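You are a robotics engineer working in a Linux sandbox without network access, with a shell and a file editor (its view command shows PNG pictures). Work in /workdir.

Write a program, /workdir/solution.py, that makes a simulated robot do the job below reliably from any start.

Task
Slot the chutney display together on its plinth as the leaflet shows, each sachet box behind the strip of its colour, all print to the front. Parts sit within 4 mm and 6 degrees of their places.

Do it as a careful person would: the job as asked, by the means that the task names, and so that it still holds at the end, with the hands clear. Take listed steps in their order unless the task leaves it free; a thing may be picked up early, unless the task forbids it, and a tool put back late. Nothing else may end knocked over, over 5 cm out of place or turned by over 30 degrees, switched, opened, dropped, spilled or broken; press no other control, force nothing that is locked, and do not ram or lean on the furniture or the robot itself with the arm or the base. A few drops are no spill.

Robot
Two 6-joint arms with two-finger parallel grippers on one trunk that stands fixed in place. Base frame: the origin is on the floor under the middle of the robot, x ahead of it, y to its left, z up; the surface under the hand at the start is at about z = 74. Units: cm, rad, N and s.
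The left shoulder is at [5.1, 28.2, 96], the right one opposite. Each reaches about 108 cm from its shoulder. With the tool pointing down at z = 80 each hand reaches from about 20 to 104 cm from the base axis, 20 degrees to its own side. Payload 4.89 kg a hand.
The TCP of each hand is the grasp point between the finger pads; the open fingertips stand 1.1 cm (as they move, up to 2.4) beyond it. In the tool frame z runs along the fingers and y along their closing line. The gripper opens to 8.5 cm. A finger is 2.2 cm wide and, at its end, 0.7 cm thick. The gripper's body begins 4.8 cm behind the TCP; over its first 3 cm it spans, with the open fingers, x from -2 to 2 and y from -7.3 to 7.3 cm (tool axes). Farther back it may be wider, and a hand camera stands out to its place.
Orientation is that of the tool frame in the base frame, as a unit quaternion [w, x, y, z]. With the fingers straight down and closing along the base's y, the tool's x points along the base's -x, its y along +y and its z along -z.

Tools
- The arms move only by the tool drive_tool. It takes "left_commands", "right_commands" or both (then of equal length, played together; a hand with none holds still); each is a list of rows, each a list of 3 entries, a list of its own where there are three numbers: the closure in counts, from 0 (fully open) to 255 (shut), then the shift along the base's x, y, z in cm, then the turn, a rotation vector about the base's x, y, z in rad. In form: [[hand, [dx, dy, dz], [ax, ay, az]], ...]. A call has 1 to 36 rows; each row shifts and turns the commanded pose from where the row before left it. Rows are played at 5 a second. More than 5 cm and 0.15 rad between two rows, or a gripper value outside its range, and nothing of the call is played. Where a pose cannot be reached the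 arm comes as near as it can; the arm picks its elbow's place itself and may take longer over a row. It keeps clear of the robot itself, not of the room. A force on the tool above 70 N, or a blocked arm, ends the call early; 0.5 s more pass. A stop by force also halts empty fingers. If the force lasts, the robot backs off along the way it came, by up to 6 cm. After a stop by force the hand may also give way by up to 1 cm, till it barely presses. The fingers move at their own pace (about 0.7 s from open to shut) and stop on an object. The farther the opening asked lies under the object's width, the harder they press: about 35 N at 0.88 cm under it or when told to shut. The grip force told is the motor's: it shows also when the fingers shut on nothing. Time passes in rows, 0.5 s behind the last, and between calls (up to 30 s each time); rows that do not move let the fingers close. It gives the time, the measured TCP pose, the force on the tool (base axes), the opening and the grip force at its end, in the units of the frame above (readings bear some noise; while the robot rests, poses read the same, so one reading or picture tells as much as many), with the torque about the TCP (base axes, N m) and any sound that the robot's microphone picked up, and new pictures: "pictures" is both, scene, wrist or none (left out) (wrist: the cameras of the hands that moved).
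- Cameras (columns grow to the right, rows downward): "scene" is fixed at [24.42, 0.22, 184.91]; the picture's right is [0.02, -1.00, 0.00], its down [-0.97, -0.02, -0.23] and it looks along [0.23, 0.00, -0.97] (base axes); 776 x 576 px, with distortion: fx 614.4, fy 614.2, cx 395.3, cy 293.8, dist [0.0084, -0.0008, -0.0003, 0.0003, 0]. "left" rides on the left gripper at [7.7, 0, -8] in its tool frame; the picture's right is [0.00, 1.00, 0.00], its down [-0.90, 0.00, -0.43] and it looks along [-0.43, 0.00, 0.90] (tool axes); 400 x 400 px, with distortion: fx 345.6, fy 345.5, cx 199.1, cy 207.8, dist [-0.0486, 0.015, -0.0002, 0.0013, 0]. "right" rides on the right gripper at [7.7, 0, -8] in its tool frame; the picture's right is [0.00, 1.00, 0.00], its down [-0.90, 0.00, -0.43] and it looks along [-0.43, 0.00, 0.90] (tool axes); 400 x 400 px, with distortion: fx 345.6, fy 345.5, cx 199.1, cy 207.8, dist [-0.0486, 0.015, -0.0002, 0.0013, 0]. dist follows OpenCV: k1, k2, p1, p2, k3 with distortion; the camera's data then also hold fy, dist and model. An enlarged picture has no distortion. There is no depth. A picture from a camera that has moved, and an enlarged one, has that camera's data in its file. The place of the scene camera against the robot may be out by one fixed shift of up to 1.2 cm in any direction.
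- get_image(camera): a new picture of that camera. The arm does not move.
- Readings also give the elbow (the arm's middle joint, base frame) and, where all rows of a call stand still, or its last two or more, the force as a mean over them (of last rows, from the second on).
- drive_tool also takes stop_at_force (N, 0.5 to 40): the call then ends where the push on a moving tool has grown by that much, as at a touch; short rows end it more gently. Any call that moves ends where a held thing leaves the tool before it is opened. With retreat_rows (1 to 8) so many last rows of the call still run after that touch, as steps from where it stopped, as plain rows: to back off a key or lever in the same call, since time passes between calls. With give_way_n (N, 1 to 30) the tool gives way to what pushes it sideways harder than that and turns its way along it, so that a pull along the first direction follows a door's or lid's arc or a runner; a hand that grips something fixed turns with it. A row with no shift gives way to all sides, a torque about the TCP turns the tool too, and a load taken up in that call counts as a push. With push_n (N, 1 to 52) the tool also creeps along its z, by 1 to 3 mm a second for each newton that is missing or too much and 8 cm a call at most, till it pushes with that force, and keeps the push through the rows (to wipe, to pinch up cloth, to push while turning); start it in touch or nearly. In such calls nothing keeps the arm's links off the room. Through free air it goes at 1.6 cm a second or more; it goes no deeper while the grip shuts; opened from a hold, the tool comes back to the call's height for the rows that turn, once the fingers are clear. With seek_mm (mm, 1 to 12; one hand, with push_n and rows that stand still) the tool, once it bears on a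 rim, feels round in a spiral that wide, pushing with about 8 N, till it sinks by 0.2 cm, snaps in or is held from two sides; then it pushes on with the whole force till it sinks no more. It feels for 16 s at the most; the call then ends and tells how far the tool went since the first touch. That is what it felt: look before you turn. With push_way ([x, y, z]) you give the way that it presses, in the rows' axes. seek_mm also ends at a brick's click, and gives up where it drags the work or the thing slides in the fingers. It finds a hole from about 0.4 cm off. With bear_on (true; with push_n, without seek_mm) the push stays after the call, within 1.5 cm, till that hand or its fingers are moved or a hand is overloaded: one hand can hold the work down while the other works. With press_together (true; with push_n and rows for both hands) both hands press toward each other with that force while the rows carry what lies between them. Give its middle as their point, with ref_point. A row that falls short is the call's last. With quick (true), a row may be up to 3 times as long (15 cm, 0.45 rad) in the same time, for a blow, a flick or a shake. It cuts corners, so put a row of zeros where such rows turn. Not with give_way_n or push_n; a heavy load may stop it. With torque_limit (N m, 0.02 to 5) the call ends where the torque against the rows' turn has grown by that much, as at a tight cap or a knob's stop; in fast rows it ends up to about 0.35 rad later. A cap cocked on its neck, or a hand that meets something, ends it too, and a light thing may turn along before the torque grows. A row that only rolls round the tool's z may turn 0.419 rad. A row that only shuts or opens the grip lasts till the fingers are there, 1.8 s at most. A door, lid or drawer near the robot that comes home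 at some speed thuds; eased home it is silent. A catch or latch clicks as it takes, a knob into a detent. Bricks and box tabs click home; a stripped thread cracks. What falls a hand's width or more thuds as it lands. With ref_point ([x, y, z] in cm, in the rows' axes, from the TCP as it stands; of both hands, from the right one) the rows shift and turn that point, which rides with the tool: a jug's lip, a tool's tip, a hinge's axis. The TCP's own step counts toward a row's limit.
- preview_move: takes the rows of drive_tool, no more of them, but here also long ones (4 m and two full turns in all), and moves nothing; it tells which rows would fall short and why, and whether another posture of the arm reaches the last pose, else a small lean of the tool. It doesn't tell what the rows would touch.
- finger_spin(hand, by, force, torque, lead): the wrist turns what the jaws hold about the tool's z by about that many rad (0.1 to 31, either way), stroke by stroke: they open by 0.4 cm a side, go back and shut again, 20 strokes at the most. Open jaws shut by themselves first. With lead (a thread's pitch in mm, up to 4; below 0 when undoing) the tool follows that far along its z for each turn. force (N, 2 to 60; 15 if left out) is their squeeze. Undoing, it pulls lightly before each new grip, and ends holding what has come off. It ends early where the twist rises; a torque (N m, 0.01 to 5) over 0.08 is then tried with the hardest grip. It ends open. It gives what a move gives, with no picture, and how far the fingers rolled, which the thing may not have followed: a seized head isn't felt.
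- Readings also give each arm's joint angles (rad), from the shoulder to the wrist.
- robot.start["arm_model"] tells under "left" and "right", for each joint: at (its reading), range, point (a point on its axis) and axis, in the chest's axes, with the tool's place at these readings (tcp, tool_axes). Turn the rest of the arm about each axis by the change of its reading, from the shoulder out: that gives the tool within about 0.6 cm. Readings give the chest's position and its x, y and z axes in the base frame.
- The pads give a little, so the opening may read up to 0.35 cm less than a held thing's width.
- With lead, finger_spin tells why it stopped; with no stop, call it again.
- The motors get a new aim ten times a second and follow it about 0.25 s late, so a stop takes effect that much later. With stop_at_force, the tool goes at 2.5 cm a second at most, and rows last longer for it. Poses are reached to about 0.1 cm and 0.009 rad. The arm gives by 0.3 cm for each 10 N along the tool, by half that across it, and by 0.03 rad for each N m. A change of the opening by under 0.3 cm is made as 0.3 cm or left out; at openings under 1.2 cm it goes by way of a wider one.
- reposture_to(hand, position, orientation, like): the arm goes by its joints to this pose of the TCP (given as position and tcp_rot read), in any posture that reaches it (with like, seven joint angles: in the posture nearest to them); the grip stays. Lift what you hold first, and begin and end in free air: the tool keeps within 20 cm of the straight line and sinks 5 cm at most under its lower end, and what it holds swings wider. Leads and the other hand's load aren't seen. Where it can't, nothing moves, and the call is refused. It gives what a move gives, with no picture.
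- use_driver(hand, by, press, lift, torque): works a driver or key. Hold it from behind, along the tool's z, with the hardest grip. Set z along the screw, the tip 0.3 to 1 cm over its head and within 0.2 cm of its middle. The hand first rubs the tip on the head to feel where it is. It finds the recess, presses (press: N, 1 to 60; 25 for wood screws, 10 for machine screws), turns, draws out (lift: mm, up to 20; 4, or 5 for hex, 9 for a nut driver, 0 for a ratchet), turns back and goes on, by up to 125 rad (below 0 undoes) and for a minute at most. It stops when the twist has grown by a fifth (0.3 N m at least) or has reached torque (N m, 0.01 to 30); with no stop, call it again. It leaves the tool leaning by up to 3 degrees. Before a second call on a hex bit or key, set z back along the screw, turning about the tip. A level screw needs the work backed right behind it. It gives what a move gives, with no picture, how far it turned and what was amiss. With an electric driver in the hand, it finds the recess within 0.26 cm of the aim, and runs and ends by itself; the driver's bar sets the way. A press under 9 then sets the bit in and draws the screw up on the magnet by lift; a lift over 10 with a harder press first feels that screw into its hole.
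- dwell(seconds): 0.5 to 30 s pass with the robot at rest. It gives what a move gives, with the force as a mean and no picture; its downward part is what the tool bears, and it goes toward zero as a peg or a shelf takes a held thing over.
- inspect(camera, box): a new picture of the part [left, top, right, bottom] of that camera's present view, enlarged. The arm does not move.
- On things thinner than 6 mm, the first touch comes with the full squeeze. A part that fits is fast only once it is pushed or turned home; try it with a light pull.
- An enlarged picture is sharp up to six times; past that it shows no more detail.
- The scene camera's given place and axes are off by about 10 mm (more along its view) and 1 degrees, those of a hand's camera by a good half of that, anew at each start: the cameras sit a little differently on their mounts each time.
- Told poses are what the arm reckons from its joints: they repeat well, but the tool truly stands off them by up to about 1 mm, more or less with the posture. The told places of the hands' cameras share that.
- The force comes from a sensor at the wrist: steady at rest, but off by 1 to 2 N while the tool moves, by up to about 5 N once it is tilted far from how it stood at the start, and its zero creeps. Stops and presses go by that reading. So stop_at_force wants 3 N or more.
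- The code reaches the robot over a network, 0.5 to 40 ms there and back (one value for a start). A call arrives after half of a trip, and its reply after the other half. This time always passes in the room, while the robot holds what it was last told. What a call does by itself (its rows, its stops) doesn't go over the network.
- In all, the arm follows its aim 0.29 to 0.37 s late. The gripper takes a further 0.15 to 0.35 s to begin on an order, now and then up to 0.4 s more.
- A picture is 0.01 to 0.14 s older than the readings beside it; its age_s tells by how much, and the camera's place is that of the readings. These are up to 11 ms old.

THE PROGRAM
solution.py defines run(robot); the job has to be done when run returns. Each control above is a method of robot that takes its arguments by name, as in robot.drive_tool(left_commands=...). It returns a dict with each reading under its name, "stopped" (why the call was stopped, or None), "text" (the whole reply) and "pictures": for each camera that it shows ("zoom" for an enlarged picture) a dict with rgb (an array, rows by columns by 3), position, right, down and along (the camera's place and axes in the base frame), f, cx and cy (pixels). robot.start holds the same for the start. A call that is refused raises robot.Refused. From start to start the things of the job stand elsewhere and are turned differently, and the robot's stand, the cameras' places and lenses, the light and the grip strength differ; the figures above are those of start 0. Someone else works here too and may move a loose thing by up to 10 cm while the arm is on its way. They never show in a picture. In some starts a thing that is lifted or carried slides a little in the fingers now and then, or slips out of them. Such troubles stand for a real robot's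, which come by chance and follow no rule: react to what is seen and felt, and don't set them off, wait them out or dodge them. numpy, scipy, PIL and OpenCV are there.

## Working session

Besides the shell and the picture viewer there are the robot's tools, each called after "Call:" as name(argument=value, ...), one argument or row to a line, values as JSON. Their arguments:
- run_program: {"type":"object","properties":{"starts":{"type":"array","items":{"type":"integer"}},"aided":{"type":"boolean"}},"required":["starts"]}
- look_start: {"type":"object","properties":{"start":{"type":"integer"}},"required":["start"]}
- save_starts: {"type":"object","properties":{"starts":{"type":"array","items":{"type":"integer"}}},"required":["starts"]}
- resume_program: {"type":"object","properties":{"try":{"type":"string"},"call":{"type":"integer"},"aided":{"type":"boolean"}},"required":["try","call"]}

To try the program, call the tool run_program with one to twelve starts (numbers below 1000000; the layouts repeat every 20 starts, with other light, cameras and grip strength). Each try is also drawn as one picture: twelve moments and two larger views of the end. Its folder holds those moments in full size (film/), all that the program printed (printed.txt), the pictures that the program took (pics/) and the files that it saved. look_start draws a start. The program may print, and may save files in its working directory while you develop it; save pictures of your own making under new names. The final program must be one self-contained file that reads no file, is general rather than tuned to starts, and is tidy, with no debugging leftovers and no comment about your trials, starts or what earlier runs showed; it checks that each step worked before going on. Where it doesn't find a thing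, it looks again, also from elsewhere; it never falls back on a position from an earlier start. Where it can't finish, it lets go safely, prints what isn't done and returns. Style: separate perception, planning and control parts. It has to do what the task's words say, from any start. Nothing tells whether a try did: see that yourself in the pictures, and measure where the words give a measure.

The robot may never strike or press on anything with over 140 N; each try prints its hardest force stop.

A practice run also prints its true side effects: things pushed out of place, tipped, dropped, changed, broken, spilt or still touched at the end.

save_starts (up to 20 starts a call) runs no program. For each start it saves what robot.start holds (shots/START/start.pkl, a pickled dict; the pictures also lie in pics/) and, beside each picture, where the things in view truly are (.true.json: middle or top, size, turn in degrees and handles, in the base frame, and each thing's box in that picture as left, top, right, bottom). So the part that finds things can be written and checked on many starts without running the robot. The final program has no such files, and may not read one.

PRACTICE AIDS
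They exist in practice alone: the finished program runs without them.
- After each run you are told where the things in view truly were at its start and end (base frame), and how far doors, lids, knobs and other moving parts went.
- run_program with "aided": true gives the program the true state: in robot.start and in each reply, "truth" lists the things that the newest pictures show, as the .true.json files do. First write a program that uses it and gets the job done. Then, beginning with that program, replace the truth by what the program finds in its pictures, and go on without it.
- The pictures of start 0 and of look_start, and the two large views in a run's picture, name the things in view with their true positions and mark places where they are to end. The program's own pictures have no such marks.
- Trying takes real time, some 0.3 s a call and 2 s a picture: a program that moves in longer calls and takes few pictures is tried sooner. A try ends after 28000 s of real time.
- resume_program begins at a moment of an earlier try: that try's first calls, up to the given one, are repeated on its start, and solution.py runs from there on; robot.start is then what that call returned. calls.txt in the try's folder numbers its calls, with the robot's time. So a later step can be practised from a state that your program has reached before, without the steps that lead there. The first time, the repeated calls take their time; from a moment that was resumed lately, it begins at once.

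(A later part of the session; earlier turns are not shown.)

```bash
cd /workdir && cat src/40_planning.py src/50_control.py
```

```text
# ======================================================================================
# Planning
# ======================================================================================

FULLY_OPEN = 8.53
POINTING_DOWN = pose(turn=(0, np.pi, 0))
CAMERA_PLACE = np.array([7.7, 0.0, -8.0])
CAMERA_SLANT = np.radians(25.5)  # between the camera's line of sight and the fingers
CAMERA = Shape([block((6.3, 10.5), (-2.0, 2.0), (-12.0, -6.8))], spacing=1.0)
HOVER = 1.5  # a part is lined up this far over where it first touches the display
DRIVE_STEP = np.array([0.1, 0.1, 0.1, np.radians(0.5)])  # of x, y, z and heading


def finger_reach(opening):
    """How far the fingertips stand beyond the TCP."""
    return np.interp(opening, (3.5, 4.6, 5.8, FULLY_OPEN), (2.4, 2.25, 2.0, 1.2))


@functools.lru_cache(maxsize=None)
def gripper_shape(opening):
    """The gripper in the tool frame."""
    pad, tip = opening / 2, finger_reach(opening)
    knuckle, level = min(6.4 + 0.3 * pad, 7.2), -6.0 - 0.6 * pad
    finger = np.array([(pad, tip), (pad + 0.65, tip), (pad + 0.7, tip - 0.55), (pad + 1.3, tip - 0.7),
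                       (pad + 1.3, tip - 3.6), (pad, tip - 3.6)])
    link = np.array([(pad, tip - 3.6), (pad + 1.3, tip - 3.6), (pad + 3.0, tip - 4.3), (knuckle, level),
                     (knuckle, level - 0.8), (3.5, -9.5), (0.4, -8.0)])
    prisms = [Prism(outline * (side, 1), 0, -half, half)
              for outline, half in ((finger, 1.1), (link, 1.95)) for side in (1, -1)]
    return Shape(prisms + [block((-2, 2), (-3, 3), (-7.5, -4.8)), block((-3.8, 3.8), (-4.3, 4.3), (-26, -7.5))])


def tool_pose(position, heading=0.0, tilt=(0.0, 0.0)):
    """The tool pointing down with its camera looking along the heading, then tilted about a level axis."""
    return pose(position, (*tilt, 0)) @ upright(0, 0, 0, heading) @ POINTING_DOWN


def tool_angles(T):
    """The heading and the tilt of a tool pose, as one array."""
    axis = np.cross(-UP, T[:3, 2])
    tilt = axis / max(np.linalg.norm(axis), 1e-9) * np.arccos(np.clip(-T[2, 2], -1, 1))
    return np.r_[yaw_of(pose(turn=-tilt) @ T @ POINTING_DOWN), tilt[:2]]


def viewpoint(target, heading, slant, distance, floor):
    """The tool pose whose camera looks at the target, slanted from the vertical along the heading.

    It stands farther off than the distance where the fingers would else be lower than the floor.
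    """
    across = np.array([np.sin(heading), -np.cos(heading)])
    T = tool_pose((0, 0, 0), heading, across * (slant - CAMERA_SLANT))
    sight = np.array([np.sin(slant) * np.cos(heading), np.sin(slant) * np.sin(heading), -np.cos(slant)])
    from_camera = -T[:3, :3] @ CAMERA_PLACE
    distance = max(distance, (floor + 2 - target[2] - from_camera[2]) / np.cos(slant))
    return shifted(T, target - distance * sight + from_camera)


def inspection_poses(body, floor):
    """Tool poses that show a part's top and one of its long faces, best first."""
    heading = wrap(2 * yaw_of(body.pose) + np.pi) / 2
    choices = ((0, 22), (0, 16), (0, -20), (40, 25), (-40, 25), (90, 10), (-90, 10))
    return [viewpoint(body.centre, heading + np.radians(turn), np.radians(slant), 34, floor) for turn, slant in choices]


def watching_poses(side, part, place, plinth_yaw, floor):
    """Tool poses from which the arm on this side sees a part go into its place, best first."""
    target = apply(place, part.kind.shape.centre * (1, 1, 0.6)) + 0.5 * part.kind.entry * UP
    slant = np.radians(58 if part.kind in (HEADERS, FLAGS) else 50)
    angles = (72, 85, 95) if part.kind is RIBS else (48, 60, 72, 85)
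    return [viewpoint(target, plinth_yaw + np.pi / 2 - side * np.radians(angle), slant, distance, floor)
            for distance in (42, 48) for angle in angles]


@dataclass
class Grasp:
    tool: np.ndarray     # the tool's pose
    in_hand: np.ndarray  # the part's pose in the tool frame once it is gripped
    opening: float
    room: float = 0.0    # between the hand and the nearest other part


def grip_pose(kind, camera_end):
    """The tool's pose in the part's frame, with the camera over its +x (1) or -x (-1) end."""
    x, y, z = kind.grip
    position = (x * camera_end if x < 0 else x, y, z + finger_reach(kind.width))
    return pose_from_axes(position, (camera_end, 0, 0), (0, -camera_end, 0), -UP)


def room_for_hand(tool, opening, obstacles):
    shapes = (gripper_shape(opening), CAMERA)
    return min([gap(shape, tool, body.shape, body.pose) for body in obstacles for shape in shapes], default=np.inf)


def plan_grasps(kind, body, place, obstacles, side):
    """Ways for the arm on this side to take the body from above and set it at the place, best first.

    Of those with room enough, the plainest comes first, with the camera away from the other arm.
    """
    if kind is BOXES:
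        ways = [(3.9, 0.0)] + [(3.3, aside) for aside in (0.0, -0.1, 0.1)]
    else:
        ways = [(round(kind.width + (1.3 if kind is TREADS else 2.2), 1), 0.0)]
    rated = []
    for rank, (opening, aside) in enumerate(ways):
        for end in (1, -1):
            grip = grip_pose(kind, end)
            tool = body.pose @ pose((0, aside, 0)) @ grip
            if max(abs(tool_angles(T)[0]) for T in (tool, place @ grip)) < np.radians(160):
                grasp = Grasp(tool, inverse(grip), opening, room_for_hand(tool, opening, obstacles))
                inward = side * (place @ grip)[1, 0] < -0.5
                rated.append(((-min(grasp.room, 0.45), rank, inward), grasp))
    return [grasp for _, grasp in sorted(rated, key=lambda entry: entry[0])]


def crowds(board, strip):
    """Whether a taller board leaves the hand no room to take the strip."""
    return room_for_hand(strip.pose @ grip_pose(STRIPS, 1), 2.7, [board]) < 0.3


def way_in(kind):
    """The poses, relative to its place, by which a part goes in: from where it hovers to just below its seat.

    A rib has little play along its groove. So it goes in by its front corner, well inside the
    groove, is slid up to the groove's end and only then is levelled.
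    """
    if kind is not RIBS:
        return [pose((0, 0, z)) for z in (kind.entry + HOVER, kind.entry + 0.5, -0.1)]
    corner = np.array([RIB.lower[0], 0, 0])
    stages = ((0.25, HOVER, 2.5), (0.25, 0.5, 2.5), (0.25, -0.55, 2.5), (-0.15, -0.55, 2.5), (-0.15, -0.55, 0),
              (0, -0.1 - kind.entry, 0))
    return [pose(corner + (x, 0, kind.entry + z), (0, -np.radians(tip), 0)) @ pose(-corner) for x, z, tip in stages]


def highest_near(start, end, radius, obstacles):
    """The highest point of the obstacles within a radius of a level path."""
    way = end[:2] - start[:2]
    highest = -np.inf
    for body in obstacles:
        points = apply(body.pose, body.shape.points)
        share = np.clip((points[:, :2] - start[:2]) @ way / max(way @ way, 1e-9), 0, 1)
        near = np.linalg.norm(points[:, :2] - start[:2] - share[:, None] * way, axis=1) < radius
        highest = points[near, 2].max(initial=highest)
    return highest


def route(start, goal, height):
    """Poses that lead up to the height, across, and down to the goal."""
    height = max(height, start[2, 3], goal[2, 3])
    return [raised(start, height - start[2, 3]), raised(goal, height - goal[2, 3]), goal]


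def whole_steps(start, goal):
    """The tool pose nearest to the goal whose position and heading lie whole steps of the drive from the start's."""
    a, b = (np.r_[T[:3, 3], tool_angles(T)] for T in (start, goal))
    b[:4] = a[:4] + np.round((b - a)[:4] / DRIVE_STEP) * DRIVE_STEP
    return tool_pose(b[:3], b[3], b[4:])


def steps_between(start, goal, pace, turn):
    """Tool poses from start to goal, at most `pace` and `turn` apart; the heading never passes the wrist's limit."""
    a, b = (np.r_[T[:3, 3], tool_angles(T)] for T in (start, goal))
    count = int(np.ceil(max(np.linalg.norm((b - a)[:3]) / pace, np.linalg.norm((b - a)[3:]) / turn) - 1e-6))
    return [tool_pose(p[:3], p[3], p[4:]) for p in np.linspace(a, b, count + 1)[1:]]


def cramped(point):
    """Whether the point lies so near under a shoulder that a hand cannot come straight down on it."""
    return np.hypot(point[0] - 6, abs(point[1]) - 42) < 27


# ======================================================================================
# Control
# ======================================================================================

TRAVEL, CARRY, APPROACH, CREEP = 4.5, 3.0, 0.5, 0.25  # cm a row
COUNTS_PER_CM = 255 / FULLY_OPEN
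MOST_ROWS = 36


class Setback(Exception):
    """A step did not work out."""


class Arm:
    """One arm with its gripper and its camera. Both arms share the dict of readings."""

    def __init__(self, robot, readings, name):
        self.robot, self.readings, self.name = robot, readings, name
        self.side = 1 if name == "left" else -1
        self.aim = self.pose
        self.closure = 0
        self.mount = Joint(np.eye(4))
        self.tint = None
        self.first_view = View(robot.start["pictures"][name], self.mount)
        self.first_pose = self.pose

    @property
    def pose(self):
        w, x, y, z = self.readings[f"{self.name}_tcp_rot"]
        return pose(self.readings[f"{self.name}_position"], Rotation.from_quat([x, y, z, w]).as_rotvec())

    @property
    def width(self):
        return self.readings[f"{self.name}_width"]

    @property
    def force(self):
        return np.array(self.readings[f"{self.name}_contact_force"])

    def holds(self, width):
        """Whether the fingers press on something this wide."""
        return self.readings[f"{self.name}_grip_force"] > 2 and -min(0.45, 0.6 * width) < self.width - width < 0.3

    def _rows(self, goals, pace, turn):
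        rows, last = [], self.aim
        for goal in goals:
            for step in steps_between(last, whole_steps(last, goal), pace, turn):
                rows.append([self.closure, (step - last)[:3, 3].tolist(), turn_of(step @ inverse(last)).tolist()])
                last = step
        return rows, last

    def _still(self, count):
        return [[self.closure, [0, 0, 0], [0, 0, 0]]] * count

    def _play(self, rows, **options):
        for first in range(0, len(rows), MOST_ROWS):
            reply = self.robot.drive_tool(**{f"{self.name}_commands": rows[first:first + MOST_ROWS]}, **options)
            self.readings.update(reply)
            if reply["stopped"]:
                log(self.name, "stopped:", reply["stopped"][:70], reply[f"{self.name}_position"], reply[f"{self.name}_contact_force"], self.width)  #DEV
                return False
        return True

    def can_reach(self, goals):
        rows, _ = self._rows(goals, pace=60, turn=0.8)
        return not rows or "short" not in self.robot.preview_move(**{f"{self.name}_commands": rows})["text"]

    def move(self, goals, pace=TRAVEL, guard=None):
        """Goes through the poses, stopping at a touch of `guard` N. Returns whether it got to the last."""
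        rows, last = self._rows(goals, pace, turn=0.12)
        if not rows:
            return True
        finished = self._play(rows + self._still(2), **({"stop_at_force": guard} if guard else {}))
        miss = difference(last, self.pose)
        shift, turn = np.linalg.norm(miss[:3]), np.linalg.norm(miss[3:])
        # The tilt is carried on from the command, so that the drive's rounding of it does not add up.
        tilt = tool_angles(last if turn < 0.03 else self.pose)[1:]
        self.aim = tool_pose(self.pose[:3, 3], tool_angles(self.pose)[0], tilt)
        return finished and shift < 0.6 and turn < 0.03

    def go(self, goals, pace=TRAVEL):
        """A move through free air, which has to arrive."""
        if not self.move(goals, pace):
            raise Setback(f"the {self.name} arm did not get where it was sent")

    def set_opening(self, opening):
        closure = int(np.clip(round((FULLY_OPEN - opening) * COUNTS_PER_CM), 0, 255))
        if closure != self.closure:
            self.closure = closure
            self._play(self._still(2))

    def outline(self):
        """The gripper as a body that may hide things."""
        return Body(gripper_shape(round(max(self.width, 0), 1)), None, Joint(self.pose))

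    def picture(self, points=None):
        """A new picture, enlarged on the points if these fill only a part of it."""
        if points is not None:
            pixels = self.first_view.project(apply(self.first_pose @ inverse(self.pose), points))
            size = self.first_view.size
            half = max(np.ptp(pixels, axis=0).max() / 2 + 18, 70)
            if half < 0.43 * size.min():
                middle = np.clip((pixels.min(0) + pixels.max(0)) / 2, half, size - half)
                box = [int(value) for value in np.r_[middle - half, middle + half]]
                return self.robot.inspect(camera=self.name, box=box)["pictures"]["zoom"]
        return self.robot.get_image(camera=self.name)["pictures"][self.name]
```

```bash
cd /workdir && cat src/60_job.py; cat dev/tail.py; cat build.sh; cat dev/util.py dev/ed.py dev/lg.sh dev/sm.sh
```

```text
# ======================================================================================
# The job
# ======================================================================================

TABLE_GUESS = 74.0
CLEAR_HEIGHT = 24.0   # over the table: an empty hand travels at least this high
SURVEY_HEIGHT = 40.0
SURVEY_SPOTS = ((44, -5), (36, -32), (36, 30), (54, -40), (56, 30), (26, -5), (26, 26), (70, 34),
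                (66, -28), (26, -35), (44, 10), (62, 0), (44, -52), (44, 48))
CALIBRATION_VIEWS = ((0, 25, 42), (0, 2, 34), (-70, 24, 37), (40, 24, 37), (-25, 42, 42))  # heading, slant, distance
HEAVIEST_PART = 3.5
NUDGES = ((0, 0), (0, 0), (0.12, 0), (-0.12, 0), (0, -0.12), (0, 0.12))

# How far things may be from where they are expected: three shifts and three turns.
PLINTH_PLAY = (0.25, 0.25, 0.15, 0.0005, 0.0005, 0.008)
RIB_PLAY = (0.04, 0.03, 0.02, 0.012, 0.001, 0.002)
SEATED_PLAY = (0.15, 0.1, 0.03, 0.015, 0.002, 0.008)
UNSEATED_PLAY = (0.4, 0.4, 0.4, 0.04, 0.04, 0.04)
OWN_VIEW_PLAY = (0.02, 0.02, 0.04, 0.0005, 0.0005, 0.0005)
OTHER_VIEW_PLAY = (0.12, 0.12, 0.12, 0.002, 0.002, 0.002)


class Job:
    """What is known of the table, and the steps that build the display."""

    def __init__(self, robot):
        readings = dict(robot.start)
        self.left, self.right = (Arm(robot, readings, name) for name in ("left", "right"))
        self.plinth = None
        self.loose = []
        self.placed = {}

    # ---- What stands where ----

    @property
    def table(self):
        return self.plinth.pose[2, 3] if self.plinth else TABLE_GUESS

    @property
    def display(self):
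        return ([self.plinth] if self.plinth else []) + list(self.placed.values())

    @property
    def scene(self):
        return self.display + self.loose

    @property
    def floor(self):
        """The height under which a looking hand does not go."""
        return max([self.table + CLEAR_HEIGHT] + [body.corners[:, 2].max() + 2 for body in self.scene])

    def loose_like(self, part):
        return [body for body in self.loose if body.shape is part.kind.shape and body.colour == part.colour]

    def missing(self):
        """For each sort of part that is still needed but not located, one such part and their number."""
        needed = {}
        for part in PARTS:
            if part not in self.placed:
                needed.setdefault((part.kind, part.colour), []).append(part)
        counts = [(parts[0], len(parts) - len(self.loose_like(parts[0]))) for parts in needed.values()]
        return [(part, count) for part, count in counts if count > 0]

    def place_of(self, part):
        """Where the part belongs now: what the ribs carry goes with their lean."""
        shift = np.zeros(3)
        if part.kind not in (RIBS, FLAGS):
            _, y, z = part.place[:3, 3]
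            for rib in PARTS[:3]:
                point = np.array([rib.place[0, 3], y, z + part.kind.entry])
                shift += (apply(self.placed[rib].chain[1].T @ inverse(rib.place), point) - point) * (1, 1, 0) / 3
        return self.plinth.pose @ shifted(part.place, shift)

    # ---- Getting about ----

    def other(self, arm):
        return self.right if arm is self.left else self.left

    def path_to(self, arm, goal):
        top = highest_near(arm.aim[:3, 3], goal[:3, 3], 12, self.scene)
        return route(arm.aim, goal, max(self.table + CLEAR_HEIGHT, top + 2) + 3)

    def travel(self, arm, goals):
        """Takes an empty hand to the first of the poses that it can reach."""
        for goal in goals:
            if np.all(np.abs(difference(goal, arm.aim)) < (0.15,) * 3 + (0.015,) * 3):
                return
            self.make_room(self.other(arm), goal, 19)
            path = self.path_to(arm, goal)
            if arm.can_reach(path):
                return arm.go(path)
        raise Setback(f"the {arm.name} arm cannot reach")

    def park(self, arm):
        arm.go(self.path_to(arm, tool_pose((42, 46 * arm.side, self.table + SURVEY_HEIGHT))))

    def make_room(self, arm, spot, distance=34):
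        """Parks the arm if it is near the spot or beyond it."""
        offset = arm.aim[:2, 3] - spot[:2, 3]
        if np.linalg.norm(offset) < distance or offset[1] * arm.side < 0:
            self.park(arm)

    def look(self, arm, points=None):
        other = self.other(arm)
        screens = [arm.outline(), other.outline(), Body(CAMERA, None, Joint(other.pose))]
        return View(arm.picture(points), arm.mount, screens, arm.tint)

    def survey_views(self):
        """Yields views of the table from one spot after the other."""
        for x, y in SURVEY_SPOTS:
            arm = self.left if y > 0 else self.right
            goal = tool_pose((x, y, self.table + SURVEY_HEIGHT))
            self.make_room(self.other(arm), goal, 28)
            if arm.can_reach(self.path_to(arm, goal)):
                self.travel(arm, [goal])
                arm.set_opening(FULLY_OPEN)
                yield self.look(arm)

    # ---- Finding things ----

    def set_up(self):
        """Finds the plinth and calibrates both hand cameras on it."""
        for arm in (self.left, self.right):
            self.travel(arm, [tool_pose((44, 22 * arm.side, self.table + SURVEY_HEIGHT))])
        for view in self.survey_views():
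            self.plinth = find_plinth(view, TABLE_GUESS)
            if self.plinth and all(self.calibrate(arm) for arm in (self.right, self.left)):
                return
            self.plinth = None
        raise Setback("the plinth was not found")

    def calibrate(self, arm):
        self.make_room(self.other(arm), self.plinth.pose, 45)
        views = []
        for heading, slant, distance in CALIBRATION_VIEWS:
            target = apply(self.plinth.pose, (0, 0, PLINTH_TOP))
            self.travel(arm, [viewpoint(target, np.radians(heading * arm.side + turn), np.radians(slant), distance,
                                        self.floor) for turn in (0, 20, -20, 45, -45)])
            views.append(self.look(arm))
        self.travel(arm, [tool_pose(self.plinth.pose[:3, 3] + (3, 0, PLINTH_TOP + 6))])
        views.append(self.look(arm))
        arm.mount.T = np.eye(4)
        arm.tint = np.median([view.tint for view in views], axis=0)
        ok = calibrate(views, arm.mount, self.plinth)  #DEV
        log("calibrated", arm.name, ok, difference(np.eye(4), arm.mount.T), show(self.plinth)); return ok  #DEV
        return calibrate(views, arm.mount, self.plinth)

    def search(self, view):
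        """Adds the missing parts that the view shows to the loose ones."""
        self.loose += find(view, self.missing(), self.table, self.scene)
        log("search: missing", [(p.name, n) for p, n in self.missing()])  #DEV

    def survey(self, part=None):
        """Looks over the table till this part, or else every part, is located."""
        for view in self.survey_views():
            self.search(view)
            if not self.missing() or (part and self.loose_like(part)):
                return

    def inspect(self, arm, body):
        """Looks at a loose part afresh and measures it. Returns the view, or None if the part has gone."""
        arm.set_opening(FULLY_OPEN)
        self.make_room(self.other(arm), body.pose)
        self.travel(arm, inspection_poses(body, self.floor))
        near = [other for other in self.loose if np.linalg.norm(other.centre - body.centre) < 9]
        view = self.look(arm, np.vstack([other.corners for other in near]))
        found = refit([view], near, self.scene, (12, 8, 5, 3, 2))
        log("inspect", show(body), body in found, len(found), len(near))  #DEV
        if body not in found:
            self.loose.remove(body)
            self.search(self.look(arm))
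            return None
        if body.shape.print_area and not face_print_forward(view, body, self.scene):
            raise Setback("its print could not be made out")
        return view

    # ---- Picking up ----

    def choose(self, part):
        """The arm and the loose body to use for this part."""
        if not self.loose_like(part):
            self.survey(part)
        if not self.loose_like(part):
            raise Setback("it was not found")
        body = min(self.loose_like(part), key=lambda body: (cramped(body.centre), body.centre[0]))
        beside = body.centre[1] - self.plinth.centre[1]
        middle = abs(beside) < 17
        return (self.left if (body.centre[1] > 5 if middle else beside > 0) else self.right), body

    def grasp_for(self, arm, part, body):
        """The best grasp of the body that the arm can reach, with the pose above it."""
        obstacles = [other for other in self.scene if other is not body]
        for grasp in plan_grasps(part.kind, body, self.place_of(part), obstacles, arm.side):
            depth = body.shape.upper[2] - part.kind.grip[2] if part.kind is not RIBS else 4.0
            above = raised(grasp.tool, depth + 2.5)
            if grasp.room > 0.05 and arm.can_reach(self.path_to(arm, above) + [grasp.tool]):
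                return grasp, above
        raise Setback("no grasp of it has room and is in reach")

    def pick(self, arm, part, body):
        """Grips the body and lifts it clear. Returns it as a body that rides with the tool."""
        kind = part.kind
        wide = self.inspect(arm, body)
        if wide is None:
            raise Setback("it was no longer where it had been seen")
        grasp, above = self.grasp_for(arm, part, body)
        arm.set_opening(grasp.opening)
        self.travel(arm, [above])
        near = [other for other in self.loose if np.linalg.norm(other.centre - body.centre) < 9]
        wide.chain[0].loosen(OTHER_VIEW_PLAY)
        if body not in refit([wide, self.look(arm)], near, self.scene, (6, 4, 3, 2)):
            raise Setback("it was no longer where it had been seen")
        grasp, above = self.grasp_for(arm, part, body)
        log("grasp", show(body), "opening", grasp.opening, "room %.2f" % grasp.room, np.degrees(tool_angles(grasp.tool)))  #DEV
        arm.set_opening(grasp.opening)
        arm.go([above])
        if not arm.move([grasp.tool], APPROACH, guard=6):
            raise Setback("the fingers touched something on the way down")
        unloaded = arm.force
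        arm.set_opening(kind.width - kind.squeeze)
        log("gripped", arm.width, arm.readings[f"{arm.name}_grip_force"], arm.readings[f"{arm.name}_contact_force"])  #DEV
        if not arm.holds(kind.width):
            raise Setback("the fingers did not close on it")
        gripped = arm.aim
        free = arm.move([gripped @ pose((0, 0, -3))], APPROACH, guard=12)
        log("lifted", free, arm.force - unloaded, arm.width)  #DEV
        if not free or (unloaded - arm.force)[2] > HEAVIEST_PART:
            arm.move([gripped], CREEP, guard=12)
            raise Setback("it did not come free of its holder")
        self.loose.remove(body)
        if not arm.holds(kind.width):
            raise Setback("it slipped out of the fingers")
        slide = (0.5, 0.03, 0.5, 0.03 if kind is TREADS else 0.008, 0.05, 0.005)
        return Body(body.shape, body.colour, Joint(arm.pose), Joint(np.eye(4), slide), Joint(grasp.in_hand))

    def set_back(self, arm, board, away):
        """Moves the header into the stand's next slot along the direction, to make room for the hand."""
        part = next(part for part in PARTS if part.kind is HEADERS)
        held = self.pick(arm, part, board)
        in_hand = inverse(arm.pose) @ held.pose
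        home = upright(*board.pose[:3, 3], yaw_of(board.pose))
        way = home[:3, 1] * np.sign(home[:3, 1] @ away)
        for distance in np.add.outer((STAND_PITCH, 0), (0, 0.2, -0.2, 0.4, -0.4)).ravel():
            slot = shifted(home, distance * way)
            seat = slot @ inverse(in_hand)
            arm.move([raised(seat, 2.2)], APPROACH, guard=6)
            arm.move([seat], CREEP, guard=6)
            log("set back", distance, "%.2f" % (arm.pose[2, 3] - seat[2, 3]), arm.force)  #DEV
            if arm.pose[2, 3] - seat[2, 3] < 0.4:
                arm.set_opening(BOARD + 2)
                arm.move([raised(arm.aim, 6)], APPROACH, guard=8)
                self.loose.append(stored(part, slot))
                return
            arm.move([raised(arm.aim, seat[2, 3] + 2.2 - arm.aim[2, 3])], APPROACH, guard=25)
        raise Setback("the header would not go back into the stand")

    # ---- Setting down ----

    def watch(self, arm, part):
        """Sends the free arm to where it sees the part's place."""
        arm.set_opening(FULLY_OPEN)
        self.travel(arm, self.posts(arm, part))

    def posts(self, arm, part):
        return watching_poses(arm.side, part, self.place_of(part), yaw_of(self.plinth.pose), self.floor)

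    def measure(self, arm, body, own_view=True):
        """Fits the display and one more body to both cameras' views. Returns whether the body is borne out."""
        watcher = self.other(arm)
        region = np.vstack([body.corners, self.plinth.corners])
        views = [self.look(watcher, region)] + ([self.look(arm)] if own_view else [])
        self.plinth.chain[0].loosen(PLINTH_PLAY)
        for view, play in zip(views, (OTHER_VIEW_PLAY, OWN_VIEW_PLAY)):
            view.chain[0].loosen(play)
        if len(body.chain) > 2:
            matches = fit_held(views, body, self.display, self.scene)
        else:
            matches = fit(views, self.display + [body], self.loose, (7, 5, 3, 2, 2))
        dump("measure", views, matches); log("   support", ["%.2f/%d" % support(matches, b, view=v) for b in (body, self.plinth) for v in views], "slip", pose6(body.chain[1].T if len(body.chain) > 2 else inverse(body.chain[1].prior) @ body.chain[1].T), "plinth", pose6(inverse(self.plinth.chain[0].prior) @ self.plinth.pose), "view", pose6(inverse(views[0].chain[0].prior) @ views[0].chain[0].T)[:22])  #DEV
        log("   display %.2f" % support(matches, *self.display, view=views[0])[0])  #DEV
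        if support(matches, *self.display, view=views[0])[0] < 0.45:
            raise Setback("the plinth is no longer where it was")
        return confirmed(views[:1], matches, body, self.scene)

    def carry(self, arm, part, held):
        """Brings the held part over its place."""
        in_hand = inverse(held.chain[0].T) @ held.pose
        goal = self.place_of(part) @ way_in(part.kind)[0] @ inverse(in_hand)
        corners = apply(goal @ in_hand, held.shape.corners) - goal[:3, 3]
        top = highest_near(arm.aim[:3, 3], goal[:3, 3], np.linalg.norm(corners[:, :2], axis=1).max() + 3, self.scene)
        path = route(arm.aim, goal, max(top + 2.5, self.table + 22) - corners[:, 2].min())
        arm.move(path[:2], CARRY)
        if arm.holds(part.kind.width):
            arm.move([raised(goal, 4)], CARRY)
        if not arm.holds(part.kind.width):
            raise Setback("it slipped out of the fingers")
        arm.move([goal], APPROACH, guard=6)

    def line_up(self, arm, part, held, nudge):
        """Corrects the held part's pose till it hovers over its place. Returns the tool's poses for the way in."""
        for _ in range(4):
            held.chain[0].T = arm.pose
            if not arm.holds(part.kind.width):
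                raise Setback("it slipped out of the fingers")
            if not self.measure(arm, held):
                raise Setback("it could not be seen in the hand")
            way = [self.place_of(part) @ pose((*nudge, 0)) @ stage for stage in way_in(part.kind)]
            hover = way[0]
            miss = difference(hover, held.pose)
            in_hand = inverse(arm.pose) @ held.pose
            log("line up", part.name, pose6(inverse(hover) @ held.pose), "ribs", (inverse(self.plinth.pose @ part.place) @ self.place_of(part))[:2, 3])  #DEV
            arm.move([hover @ inverse(in_hand)], APPROACH, guard=6)
            if np.linalg.norm(miss[:3]) < 0.5 and np.linalg.norm(miss[3:]) < 0.025:
                # What the tool's turn is out by, through rounding, is made up for at the part's foot.
                tool = shifted(arm.aim, (hover - arm.pose @ in_hand)[:3, 3])
                return [stage @ inverse(hover) @ tool for stage in way]
        raise Setback("it could not be lined up with its place")

    def seat(self, arm, part, held):
        """Lowers the held part into its place, trying again where it catches."""
        kind = part.kind
        for nudge in NUDGES:
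            hover, near, *way = self.line_up(arm, part, held, nudge)
            seat = raised(way[-1], 0.1)
            if arm.move([hover, near], APPROACH, guard=6):
                arm.move(way, CREEP, guard=kind.push)
            log("lowered", part.name, "%.2f" % (arm.pose[2, 3] - seat[2, 3]), arm.readings[f"{arm.name}_contact_force"], arm.readings[f"{arm.name}_wrist_torque"])  #DEV
            if not arm.holds(kind.width):
                raise Setback("it slipped out of the fingers")
            held.chain[0].T = arm.pose
            if arm.pose[2, 3] - seat[2, 3] < 0.3 and self.measure(arm, held, own_view=False):
                log("seated?", pose6(inverse(self.place_of(part)) @ held.pose))  #DEV
                if sits(held, self.place_of(part)):
                    return
            arm.move([raised(arm.aim, hover[2, 3] - arm.aim[2, 3])], APPROACH, guard=25)
        raise Setback("it would not go into its place")

    def let_go(self, arm, part):
        """Opens the fingers, backs off and checks that the part sits in its place."""
        kind = part.kind
        arm.set_opening(kind.width + (0.4 if kind is BOXES else 0.9))
        arm.move([raised(arm.aim, kind.shape.upper[2] - kind.grip[2] + 3)], APPROACH, guard=8)
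        body = Body(kind.shape, part.colour, self.plinth.chain[0], Joint(part.place, UNSEATED_PLAY))
        if not self.measure(arm, body):
            raise Setback("it was not in its place after letting go")
        log("PLACED", part.name, pose6(inverse(self.place_of(part)) @ body.pose))  #DEV
        if not sits(body, self.place_of(part)):
            self.loose.append(Body(body.shape, body.colour, Joint(body.pose)))
            raise Setback("it did not sit right after letting go")
        body.chain[1].spread = np.array(RIB_PLAY if kind is RIBS else SEATED_PLAY)
        self.placed[part] = body

    # ---- The whole ----

    def install(self, part):
        arm, body = self.choose(part)
        watcher = self.other(arm)
        for board in list(self.loose):
            if board.shape is HEADER and body.shape is STRIP and crowds(board, body):
                self.set_back(arm, board, board.centre - body.centre)
        if np.linalg.norm(self.posts(watcher, part)[0][:2, 3] - body.centre[:2]) > 36:
            self.make_room(arm, self.posts(watcher, part)[0], 19)
            self.watch(watcher, part)
        held = self.pick(arm, part, body)
        self.carry(arm, part, held)
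        self.watch(watcher, part)
        self.seat(arm, part, held)
        self.let_go(arm, part)

    def build(self):
        self.set_up()
        self.survey()
        for part in PARTS:
            for attempt in range(4):
                try:
                    self.install(part)
                    break
                except Setback as setback:
                    log("SETBACK", part.name, setback)  #DEV
                    trouble(self, part, setback)  #DEV
                    pass
            else:
                raise Setback(f"{part.name}")


def run(robot):
    job = Job(robot)
    try:
        job.build()
        for arm in (job.left, job.right):
            job.park(arm)
        print("The display is built.")
    except Setback as setback:
        print("Not done:", setback)


# ---- dev only ----
import pickle, time, traceback
np.set_printoptions(precision=2, suppress=True, linewidth=200)
_LOG = []; _N = [0]; _JOB = [None]
def log(*a):
    t = _JOB[0].left.readings.get('time', 0) if _JOB[0] else 0
    with open('log.txt', 'a') as f: print('%5.0f' % t, *a, file=f)
def pose6(T):
    d = difference(np.eye(4), T); return '[%5.2f %5.2f %5.2f | %5.2f %5.2f %5.2f]' % (*d[:3], *np.degrees(d[3:]))
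def show(b):
    return '%s %s yaw %.1f tilt %.1f' % (b.colour, b.centre, np.degrees(yaw_of(b.pose)), np.degrees(np.arccos(min(1, b.pose[2, 2]))))
def dump(name, views, matches):
    ims = []
    for view in views:
        im = np.clip(view.image * min(2.0, 120 / view.image.mean()), 0, 255).astype(np.uint8)[:, :, ::-1]
        s = 1.6; im = cv2.resize(im, None, fx=s, fy=s, interpolation=cv2.INTER_CUBIC)
        for m in matches:
            if m.view is view and m.count:
                for p, o in zip(view.project(apply(m.body.pose, m.local)), m.found & (abs(m.misfit()) < 1.2)):
                    cv2.circle(im, tuple(np.round(((p + 0.5) * s - 0.5) * 4).astype(int).tolist()), 4, (255, 255, 0) if o else (255, 0, 255), -1, cv2.LINE_AA, 2)
        ims.append(im)
    _N[0] += 1; cv2.imwrite('d%03d.jpg' % _N[0], np.hstack(ims)); log('   dump', _N[0], name)
def trouble(job, part, setback):
    print('%.0f SETBACK' % job.left.readings['time'], part.name, setback)
    arm = [a for a in (job.left, job.right) if a.holds(part.kind.width)]
    if STOP_AT_SETBACK and ('slipped' in str(setback) or arm):
        job.left.robot.get_image(camera='scene'); job.look(job.left); job.look(job.right); raise SystemExit
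STOP_AT_SETBACK = True
_init = Job.__init__
def _init2(self, robot):
    _init(self, robot); _JOB[0] = self
Job.__init__ = _init2
_run = run
def run(robot):
    try: _run(robot)
    except SystemExit: pass
    except Exception: print(traceback.format_exc()[-900:])
#!/bin/bash
# build.sh dev  -> solution.py with logging;  build.sh final -> clean solution.py;  always dev/sol.py (clean)
cd /workdir; cat src/[0-9]*.py | grep -v '#DEV$' > dev/sol.py
if [ "$1" = dev ]; then cat src/[0-9]*.py dev/tail.py > solution.py; fi
if [ "$1" = final ]; then cp dev/sol.py solution.py; fi
python3 -m py_compile dev/sol.py solution.py
import sys,pickle,json,glob,time; sys.path.insert(0,'/workdir/dev')
import numpy as np, cv2
np.set_printoptions(precision=2,suppress=True,linewidth=170)
import sol
from sol import *
from mont import mont
D2R=np.pi/180
def load(f): return pickle.load(open(f,'rb'))
def toolpose(p,h):
    pos,q,_=p[h+'_pose']; return pose(pos,Rotation.from_quat([q[1],q[2],q[3],q[0]]).as_rotvec())
def overlay(view,matches,s=2):
    im=np.clip(view.image*min(2.0,120/view.image.mean()),0,255).astype(np.uint8)[:,:,::-1]
    im=cv2.resize(im,None,fx=s,fy=s,interpolation=cv2.INTER_CUBIC)
    for m in matches:
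        if m.view is not view or not m.count: continue
        px=view.project(apply(m.body.pose,m.local)); ok=m.found&(abs(m.misfit())<1)
        for p,o in zip(px,ok):
            c=tuple(np.round(((p+0.5)*s-0.5)*4).astype(int)); cv2.circle(im,c,4 if s>1 else 2,(0,255,0) if o else (0,0,255),-1,cv2.LINE_AA,2)
    return im
def rectify(view,T,axes,ur,vr,level,s=100,lines=None):
    u=np.arange(ur[0],ur[1],1/s); v=np.arange(vr[1],vr[0],-1/s)
    P=np.zeros((len(v),len(u),3)); P[...,axes[0]]=u[None]; P[...,axes[1]]=v[:,None]; P[...,3-sum(axes)]=level
    im=sample(view.image,view.project(apply(T,P))); im=np.clip(im*min(2.5,130/im.mean()),0,255).astype(np.uint8)[:,:,::-1].copy()
    for a in np.arange(np.ceil(ur[0]*2)/2,ur[1],0.5):
        for b in np.arange(np.ceil(vr[0]*2)/2,vr[1],0.5): cv2.circle(im,(int(round((a-ur[0])*s)),int(round((vr[1]-b)*s))),1,(255,255,0),-1)
        if a%1==0: cv2.putText(im,'%d'%a,(int((a-ur[0])*s)-5,24),0,0.4,(255,255,0))
    for b in np.arange(np.ceil(vr[0]),vr[1]): cv2.putText(im,'%d'%b,(2,int((vr[1]-b)*s)+4),0,0.4,(255,255,0))
    for ring in lines or []:
        q=np.c_[(ring[:,0]-ur[0])*s,(vr[1]-ring[:,1])*s]; cv2.polylines(im,[np.round(q*4).astype(np.int32)],True,(0,0,255),1,cv2.LINE_AA,2)
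    return im
def pic(run,name):
    f=glob.glob(f'/workdir/runs/{run}/pics/{name}*.json')[0]; p=json.load(open(f)); p['rgb']=cv2.imread(f[:-5]+'.png')[:,:,::-1].copy(); return p
def pose6(T):
    d = difference(np.eye(4), T); return '[%5.2f %5.2f %5.2f | %5.2f %5.2f %5.2f]' % (*d[:3], *np.degrees(d[3:]))
def recal(run,x,y,yaw):
    """mounts and tints from the calibration pictures of a run"""
    out={}
    for h,sl in (('right',slice(2,8)),('left',slice(1,7))):
        names=sorted(os.path.basename(f)[:-5] for f in glob.glob(f'/workdir/runs/{run}/pics/*_{h}.json'))[sl]
        M=Joint(np.eye(4)); vs=[View(pic(run,n),M) for n in names]; pl=Body(PLINTH,'maroon',Joint(upright(x,y,74,yaw*D2R)))
        assert calibrate(vs,M,pl); out[h]=(M,np.median([v.tint for v in vs],0),pl)
    return out
import os
def sub(path, old, new, cnt=1):
    path = '/workdir/src/' + {'g':'10_geometry.py','k':'20_kit.py','p':'30_perception.py','l':'40_planning.py','c':'50_control.py','j':'60_job.py'}.get(path, path)
    s = open(path).read()
    assert s.count(old) >= 1, (path, old)
    open(path, 'w').write(s.replace(old, new) if cnt == 0 else s.replace(old, new, cnt))
#!/bin/bash
# lg.sh run [from_time] [to_time]: compact log
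grep -v "dump\|search" /workdir/runs/$1/log.txt | awk -v a=${2:-0} -v b=${3:-99999} '$1>=a && $1<=b' | sed "s/['\"]//g; s/  */ /g" | cut -c1-${W:-200}
#!/bin/bash
# sm.sh run: only the notable lines
for r in "$@"; do for d in /workdir/runs/$r*; do echo "== $(basename $d): placed $(grep -c PLACED $d/log.txt), end $(tail -1 $d/log.txt | cut -c1-5)"; grep "stopped\|SETB\|hypoth\|NOTE" $d/log.txt | sed "s/['\"]//g; s/  */ /g; s/stopped in row//; s/the force on the tool//" | cut -c1-${W:-130} | head -${N:-14}; done; done
```

```bash
cd /workdir && W=220 dev/lg.sh 017_start2 330 900 | head -150; ls runs/017_start2 | head -100 | tr '\n' ' '
```

```text
 333 support [0.76/130/1.00, 1.00/93/1.00]
 333 grasp cream [ 57.84 -35.68 75.57] yaw -94.1 tilt 0.2 opening 5.9 room 0.87 [85.85 0.09 0.14]
 339 gripped 4.55 18.8 [0.2, 0.1, 0.5]
 341 lifted True [ 0.2 0.4 -0.2] 4.55
 350 hypotheses [0.8 0.74 0.74 0.74 0.32 0.72]
 350 support [0.71/90, 0.95/74, 0.37/47, 0.75/3] slip [ 0.00 0.03 0.00 | -0.59 -0.16 0.15] plinth [-0.03 0.00 -0.02 | -0.01 0.00 0.02] view [ 0.02 -0.00 -0.13 | 
 350 display 0.70
 350 line up top tread [ 0.03 -0.10 0.07 | -0.78 0.32 -0.35] ribs [-0.03 0.02]
 356 lowered top tread 0.14 [-0.6, 1.2, 2.7] [-0.07, 0.15, 0.03]
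 356 hypotheses [0.74 0.74 0.74 0.74 0.37 0.56]
 356 support [0.74/81, 0.35/44] slip [ 0.03 0.00 -0.04 | 0.04 0.33 0.11] plinth [ 0.10 0.14 -0.11 | 0.00 -0.00 0.20] view [ 0.02 0.04 -0.06 | 
 356 display 0.71
 356 seated? [-0.11 -0.01 0.31 | 0.49 0.03 0.05]
 359 support [0.77/90, 0.99/71, 0.40/50, 0.75/3] slip [ 0.00 0.04 -0.01 | -0.81 -0.29 0.16] plinth [-0.09 -0.15 0.13 | -0.00 0.00 -0.16] view [-0.03 0.01 -0.13 | 
 359 display 0.70
 359 line up top tread [-0.00 0.07 -0.10 | -0.34 0.32 0.08] ribs [-0.02 0.01]
 364 lowered top tread 0.03 [0.5, 0.4, 1.4] [0.05, 0.1, 0.01]
 364 hypotheses [0.71 0.71 0.71 0.71 0.32 0.71]
 364 support [0.71/75, 0.34/44] slip [ 0.03 -0.00 -0.00 | 0.01 0.45 0.09] plinth [ 0.12 0.12 -0.13 | 0.01 -0.00 0.19] view [-0.00 0.04 -0.09 | 
 364 display 0.71
 364 seated? [-0.07 -0.00 0.18 | 0.88 -0.48 -0.04]
 367 hypotheses [0.82 0.82 0.35 0.82 0.34 0.82]
 367 support [0.77/89, 0.91/71, 0.38/49, 0.75/3] slip [ 0.03 0.03 -0.00 | -0.58 -0.44 0.14] plinth [-0.12 -0.09 0.11 | -0.00 0.00 -0.17] view [ 0.00 0.00 -0.16 | 
 367 display 0.71
 367 line up top tread [-0.12 -0.03 -0.03 | 0.31 0.25 0.09] ribs [-0.01 0. ]
 373 lowered top tread 0.05 [0.2, -0.1, 3.1] [0.15, 0.09, 0.02]
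 373 hypotheses [0.69 0.71 0.7 0.7 0.35 0.55]
 373 support [0.71/75, 0.38/48] slip [ 0.04 -0.00 0.01 | -0.02 0.29 0.05] plinth [ 0.14 0.11 -0.11 | 0.00 -0.00 0.18] view [-0.00 0.02 -0.08 | 
 373 display 0.69
 373 seated? [-0.03 -0.04 0.17 | 0.54 -0.50 -0.01]
 376 hypotheses [0.81 0.79 0.64 0.78 0.29 0.78]
 376 support [0.78/90, 0.86/67, 0.40/51, 0.75/3] slip [ 0.02 0.02 -0.02 | -0.20 -0.48 0.14] plinth [-0.17 -0.09 0.12 | -0.01 0.00 -0.16] view [ 0.04 -0.00 -0.19 | 
 376 display 0.70
 376 line up top tread [ 0.25 -0.05 -0.21 | 0.39 -0.05 0.07] ribs [-0. -0.]
 382 lowered top tread 0.00 [0.8, 0.4, 2.0] [-0.13, 0.17, -0.05]
 382 hypotheses [0.7 0.7 0.71 0.71 0.37 0.52]
 382 support [0.71/79, 0.35/45] slip [ 0.01 0.00 -0.03 | -0.15 0.37 0.07] plinth [ 0.14 0.11 -0.11 | 0.00 -0.00 0.15] view [ 0.01 0.03 -0.07 | 
 382 display 0.68
 382 seated? [-0.17 -0.06 0.16 | -0.08 -0.44 -0.02]
 387 support [0.65/102, 0.99/92, 0.38/48, 0.71/20] slip [-0.08 -0.03 0.00 | -0.34 -0.11 0.14] plinth [-0.14 -0.11 0.11 | -0.00 0.01 -0.18] view [ 0.02 0.01 -0.17 | 
 387 display 0.67
 387 PLACED top tread [-0.08 -0.02 0.00 | -0.34 -0.11 0.14]
 396 support [0.99/110/1.00, 0.97/107/1.00, 0.98/108/1.00]
 396 inspect orange [54.85 27.47 77.55] yaw 95.6 tilt 0.6 True 3 3
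 396 print (0.3277777777777778, np.False_)
 403 support [0.98/109/1.00, 0.98/47/1.00, 0.98/108/1.00, 0.93/53/0.74, 0.98/108/1.00, 0.96/54/1.00]
 403 grasp orange [54.88 27.42 77.53] yaw -84.4 tilt 0.4 opening 2.7 room 2.11 [-84.44 0.04 -0.37]
 409 gripped 0.47 23.0 [-0.1, 0.0, 0.2]
 411 lifted True [ 0.2 0.1 -0.2] 0.47
 420 hypotheses [0.83 0.85]
 420 support [0.96/165, 0.48/24, 0.71/138, 0.47/22] slip [ 0.10 0.02 0.03 | 0.18 -0.19 0.07] plinth [-0.02 0.02 -0.00 | 0.00 -0.00 -0.02] view [-0.06 -0.08 0.06 | -
 420 display 0.84
 420 line up orange strip [-0.03 -0.05 -0.02 | -0.19 -0.19 0.10] ribs [-0. 0.02]
 428 lowered orange strip -0.01 [-3.3, 2.3, 5.4] [-0.02, 0.11, 0.0]
 428 support [0.95/117, 0.73/132] slip [ 0.13 0.00 0.03 | 0.05 0.03 0.16] plinth [-0.00 -0.05 0.04 | 0.00 -0.00 -0.02] view [ 0.01 -0.03 -0.00 | 
 428 display 0.85
 428 seated? [-0.08 0.09 -0.05 | -0.15 0.12 0.03]
 432 support [0.97/164, 0.93/82, 0.74/138, 0.34/16] slip [ 0.01 0.07 0.02 | 0.04 -0.05 -0.07] plinth [ 0.00 0.07 -0.03 | -0.00 0.00 0.03] view [-0.06 -0.01 0.04 | 
 432 display 0.85
 432 PLACED orange strip [ 0.00 0.02 0.02 | 0.04 -0.05 -0.07]
 440 support [0.97/134/1.00, 0.98/104/1.00]
 440 inspect red [64.82 28.42 80.95] yaw 95.6 tilt 0.2 True 2 2
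 440 print (0.2992063492063492, np.False_)
 446 support [0.97/134/1.00, 0.92/58/1.00, 0.98/103/1.00, 0.91/58/0.74]
 446 grasp red [64.81 28.44 80.95] yaw -84.4 tilt 0.1 opening 2.7 room 4.57 [-84.42 -0.06 -0.05]
 452 gripped 0.47 23.4 [0.2, 0.2, 0.6]
 454 lifted True [ 0.1 -0.2 -1.3] 0.47
 460 set back 5.0 0.06 [ 0. 0.6 -0.2]
 473 support [0.99/110/1.00]
 473 inspect green [59.81 27.94 77.5 ] yaw 95.6 tilt 0.4 True 1 1
 473 print (0.3523809523809524, np.False_)
 480 support [0.99/110/1.00, 0.96/46/1.00]
 480 grasp green [59.84 27.94 77.5 ] yaw -84.4 tilt 0.1 opening 2.7 room 3.08 [-84.42 -0.09 -0.1 ]
 486 gripped 0.47 23.1 [0.4, 0.2, 0.4]
 488 lifted True [-0.6 0. -0.8] 0.47
 497 support [0.93/169, 0.90/46, 0.51/80, 0.29/7] slip [ 0.14 0.04 0.42 | 0.14 0.00 0.05] plinth [-0.01 0.01 -0.01 | -0.01 -0.00 -0.05] view [-0.04 0.01 0.03 | 
 497 display 0.81
 497 line up green strip [-0.16 0.02 -0.42 | 0.02 0.02 0.16] ribs [-0. 0.03]
 504 lowered green strip 0.01 [-0.5, 0.5, 3.3] [0.0, 0.03, -0.02]
 504 support [0.95/121, 0.56/87] slip [ 0.16 0.00 0.42 | -0.06 0.05 0.24] plinth [-0.02 -0.05 0.05 | -0.00 -0.00 0.02] view [-0.01 -0.01 -0.01 | -
 504 display 0.84
 504 seated? [-0.02 0.09 -0.04 | 0.21 0.08 -0.04]
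 509 support [0.97/164, 0.98/90, 0.60/94, 0.20/4] slip [ 0.05 0.04 -0.01 | -0.34 -0.14 -0.09] plinth [ 0.05 0.05 -0.03 | -0.01 -0.01 0.05] view [-0.10 0.02 0.01 | 
 509 display 0.85
 509 PLACED green strip [ 0.05 0.00 -0.01 | -0.34 -0.14 -0.09]
 520 support [0.98/109/1.00]
 520 inspect purple [49.88 26.96 77.51] yaw -84.4 tilt 0.5 True 1 1
 520 print (0.3611111111111111, np.True_)
 527 support [0.98/109/1.00, 0.96/46/1.00]
 527 grasp purple [49.91 26.96 77.51] yaw -84.4 tilt 0.2 opening 2.7 room 5.33 [-84.43 -0.02 -0.24]
 533 gripped 0.52 23.4 [-0.1, -0.1, 0.3]
 535 lifted True [-0.1 -0.3 -1.1] 0.47
 544 hypotheses [0.77 0.76 0.78 0.84 0.77 0.85]
 544 support [0.85/153, 0.88/51, 0.47/55, 0.00/0] slip [ 0.28 0.04 0.40 | -2.02 0.10 -0.09] plinth [ 0.02 0.05 -0.00 | -0.01 -0.01 -0.11] view [ 0.00 -0.01 0.01 | -
 544 display 0.77
 544 line up purple strip [-0.21 0.32 -0.44 | 2.12 -0.11 0.02] ribs [-0.06 0. ]
 547 hypotheses [0.77 0.73 0.77 0.77 0.73 0.77]
 547 support [0.75/135, 0.85/51, 0.45/53, 0.00/0] slip [ 0.25 0.02 0.37 | -2.14 0.09 -0.07] plinth [ 0.01 -0.01 -0.00 | -0.00 -0.01 0.07] view [-0.03 -0.02 -0.00 | -
 547 display 0.76
 547 line up purple strip [-0.05 -0.06 -0.06 | 0.13 0.11 -0.07] ribs [-0.03 0. ]
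 554 left stopped: stopped in row 7 (left hand): the force on the tool changed by as much [63.41, -6.32, 96.58] [1.0, -0.4, 0.8] 0.47
 554 lowered purple strip 3.50 [1.0, -0.4, 0.8] [0.03, 0.02, 0.04]
 556 hypotheses [0.75 0.77 0.77 0.77 0.51 0.77]
 556 support [0.82/149, 0.60/33, 0.45/53, 0.00/0] slip [ 0.11 0.03 0.30 | -0.65 0.03 0.04] plinth [ 0.03 -0.03 0.00 | -0.01 -0.01 -0.03] view [-0.04 -0.03 -0.03 | 
 556 display 0.77
 556 line up purple strip [ 0.14 -0.16 0.01 | -1.36 0.05 -0.15] ribs [-0.04 0.01]
 565 lowered purple strip 0.00 [-0.7, 0.4, 4.1] [0.07, -0.02, 0.01]
 565 support [0.94/122, 0.50/58] slip [ 0.10 0.00 0.29 | -0.23 0.18 0.02] plinth [-0.05 0.00 -0.01 | -0.00 0.01 -0.02] view [ 0.00 0.01 -0.03 | 
 565 display 0.86
 565 seated? [-0.02 -0.02 0.03 | -0.55 0.02 -0.11]
 570 support [0.93/158, 0.98/90, 0.47/55, 0.00/0] slip [-0.01 -0.06 0.03 | -0.10 -0.03 -0.09] plinth [ 0.03 0.05 -0.02 | -0.02 -0.01 -0.02] view [-0.09 -0.01 -0.00 | 
 570 display 0.85
 570 PLACED purple strip [ 0.03 -0.05 0.03 | -0.10 -0.03 -0.09]
 579 support [1.00/94/1.00, 0.99/93/1.00]
 579 inspect orange [ 66.19 -29.84 76.71] yaw 95.6 tilt 0.0 True 2 2
 579 print (0.31666666666666665, np.False_)
 586 support [1.00/94/1.00, 1.00/72/1.00, 0.99/93/1.00, 1.00/47/1.00]
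 586 grasp orange [ 66.22 -29.85 76.76] yaw -84.5 tilt 0.1 opening 3.9 room 1.73 [-84.54 -0.11 0.02]
 592 gripped 2.65 8.1 [1.0, 0.7, 0.3]
 594 lifted True [-0.2 -0.6 -1.7] 2.65
 603 hypotheses [0.69 0.7 0.69 0.7 0.28 0.7 ]
 603 support [0.69/72, 0.72/36, 0.56/89, 0.42/13] slip [-0.01 0.10 -0.00 | -0.40 -0.83 -0.02] plinth [-0.08 -0.09 0.01 | -0.01 -0.01 -0.01] view [ 0.05 -0.04 -0.08 | 
 603 display 0.75
 603 line up orange box [ 0.18 0.27 0.03 | 0.54 -1.02 0.12] ribs [-0.03 0.04]
 612 lowered orange box 0.05 [1.0, 0.9, -0.3] [-0.17, 0.15, 0.01]
 612 hypotheses [0.82 0.89]
 612 support [0.89/58, 0.57/90] slip [-0.17 0.01 0.21 | 0.38 -0.83 -0.01] plinth [ 0.08 -0.17 0.05 | -0.00 0.00 -0.06] view [-0.12 -0.10 -0.10 | 
 612 display 0.69
 612 seated? [-0.00 -0.02 -0.20 | -0.77 -0.07 0.17]
 616 support [0.85/85, 0.99/71, 0.53/84, 0.67/22] slip [-0.15 -0.16 0.00 | -0.25 -0.18 0.07] plinth [-0.09 0.20 0.01 | 0.00 -0.00 0.13] view [ 0.02 -0.08 -0.06 | -
 616 display 0.75
 616 PLACED orange box [-0.15 -0.20 0.00 | -0.25 -0.18 0.07]
 626 support [1.00/94/1.00]
 626 inspect green [ 41.26 -10.39 76.68] yaw -100.7 tilt 0.0 True 1 1
 626 print (0.0, np.True_)
 633 support [1.00/94/1.00, 1.00/66/1.00]
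 633 grasp green [ 41.24 -10.42 76.74] yaw 79.3 tilt 0.0 opening 3.9 room 3.40 [-100.72 -0.04 0.02]
 639 gripped 2.68 10.4 [0.7, 0.5, 2.5]
 641 lifted True [-0.4 0.2 -1.9] 2.65
 656 hypotheses [0.64 0.66 0.64 0.66 0.72 0.38]
 656 support [0.66/72, 0.84/42, 0.27/31, 0.00/0] slip [-0.01 0.11 -0.10 | 0.39 0.98 0.20] plinth [ 0.08 -0.01 -0.12 | -0.00 -0.00 -0.08] view [-0.08 -0.07 -0.15 | 
 656 display 0.73
 656 line up green box [ 0.02 -0.11 0.17 | 0.20 -0.85 0.08] ribs [-0.01 0.01]
 664 right stopped: stopped in row 13 (right hand): the force on the tool changed by as mu [60.24, -5.73, 91.72] [1.3, 0.9, 0.3] 2.65
 664 lowered green box 0.26 [1.3, 0.9, 0.3] [-0.16, 0.15, 0.01]
 664 support [0.92/79, 0.34/41] slip [ 0.18 -0.02 0.18 | 0.10 2.07 -0.08] plinth [ 0.06 -0.23 0.04 | -0.00 -0.00 -0.06] view [-0.13 -0.11 -0.11 | 
 664 display 0.77
 664 seated? [ 0.24 0.33 -0.06 | -0.12 -1.30 0.42]
 667 hypotheses [0.64 0.68 0.67 0.67 0.39 0.32]
 667 support [0.72/83, 0.60/32, 0.25/29, 0.40/2] slip [ 0.02 0.00 0.07 | 0.17 1.27 -0.09] plinth [-0.04 0.19 -0.01 | -0.01 -0.00 0.03] view [-0.06 -0.08 -0.13 | 
calls.txt d001.jpg d002.jpg d003.jpg d004.jpg d005.jpg d006.jpg d007.jpg d008.jpg d009.jpg d010.jpg d011.jpg d012.jpg d013.jpg d014.jpg d015.jpg d016.jpg d017.jpg d018.jpg d019.jpg d020.jpg d021.jpg d022.jpg d023.jpg d024.jpg d025.jpg d026.jpg d027.jpg d028.jpg d029.jpg d030.jpg d031.jpg d032.jpg d033.jpg d034.jpg d035.jpg d036.jpg d037.jpg d038.jpg d039.jpg d040.jpg d041.jpg d042.jpg d043.jpg d044.jpg d045.jpg d046.jpg d047.jpg d048.jpg d049.jpg d050.jpg d051.jpg d052.jpg d053.jpg d054.jpg d055.jpg d056.jpg d057.jpg d058.jpg d059.jpg d060.jpg d061.jpg d062.jpg d063.jpg d064.jpg d065.jpg d066.jpg d067.jpg d068.jpg d069.jpg d070.jpg d071.jpg d072.jpg d073.jpg d074.jpg film film.png log.txt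 pics printed.txt solution.py 
```

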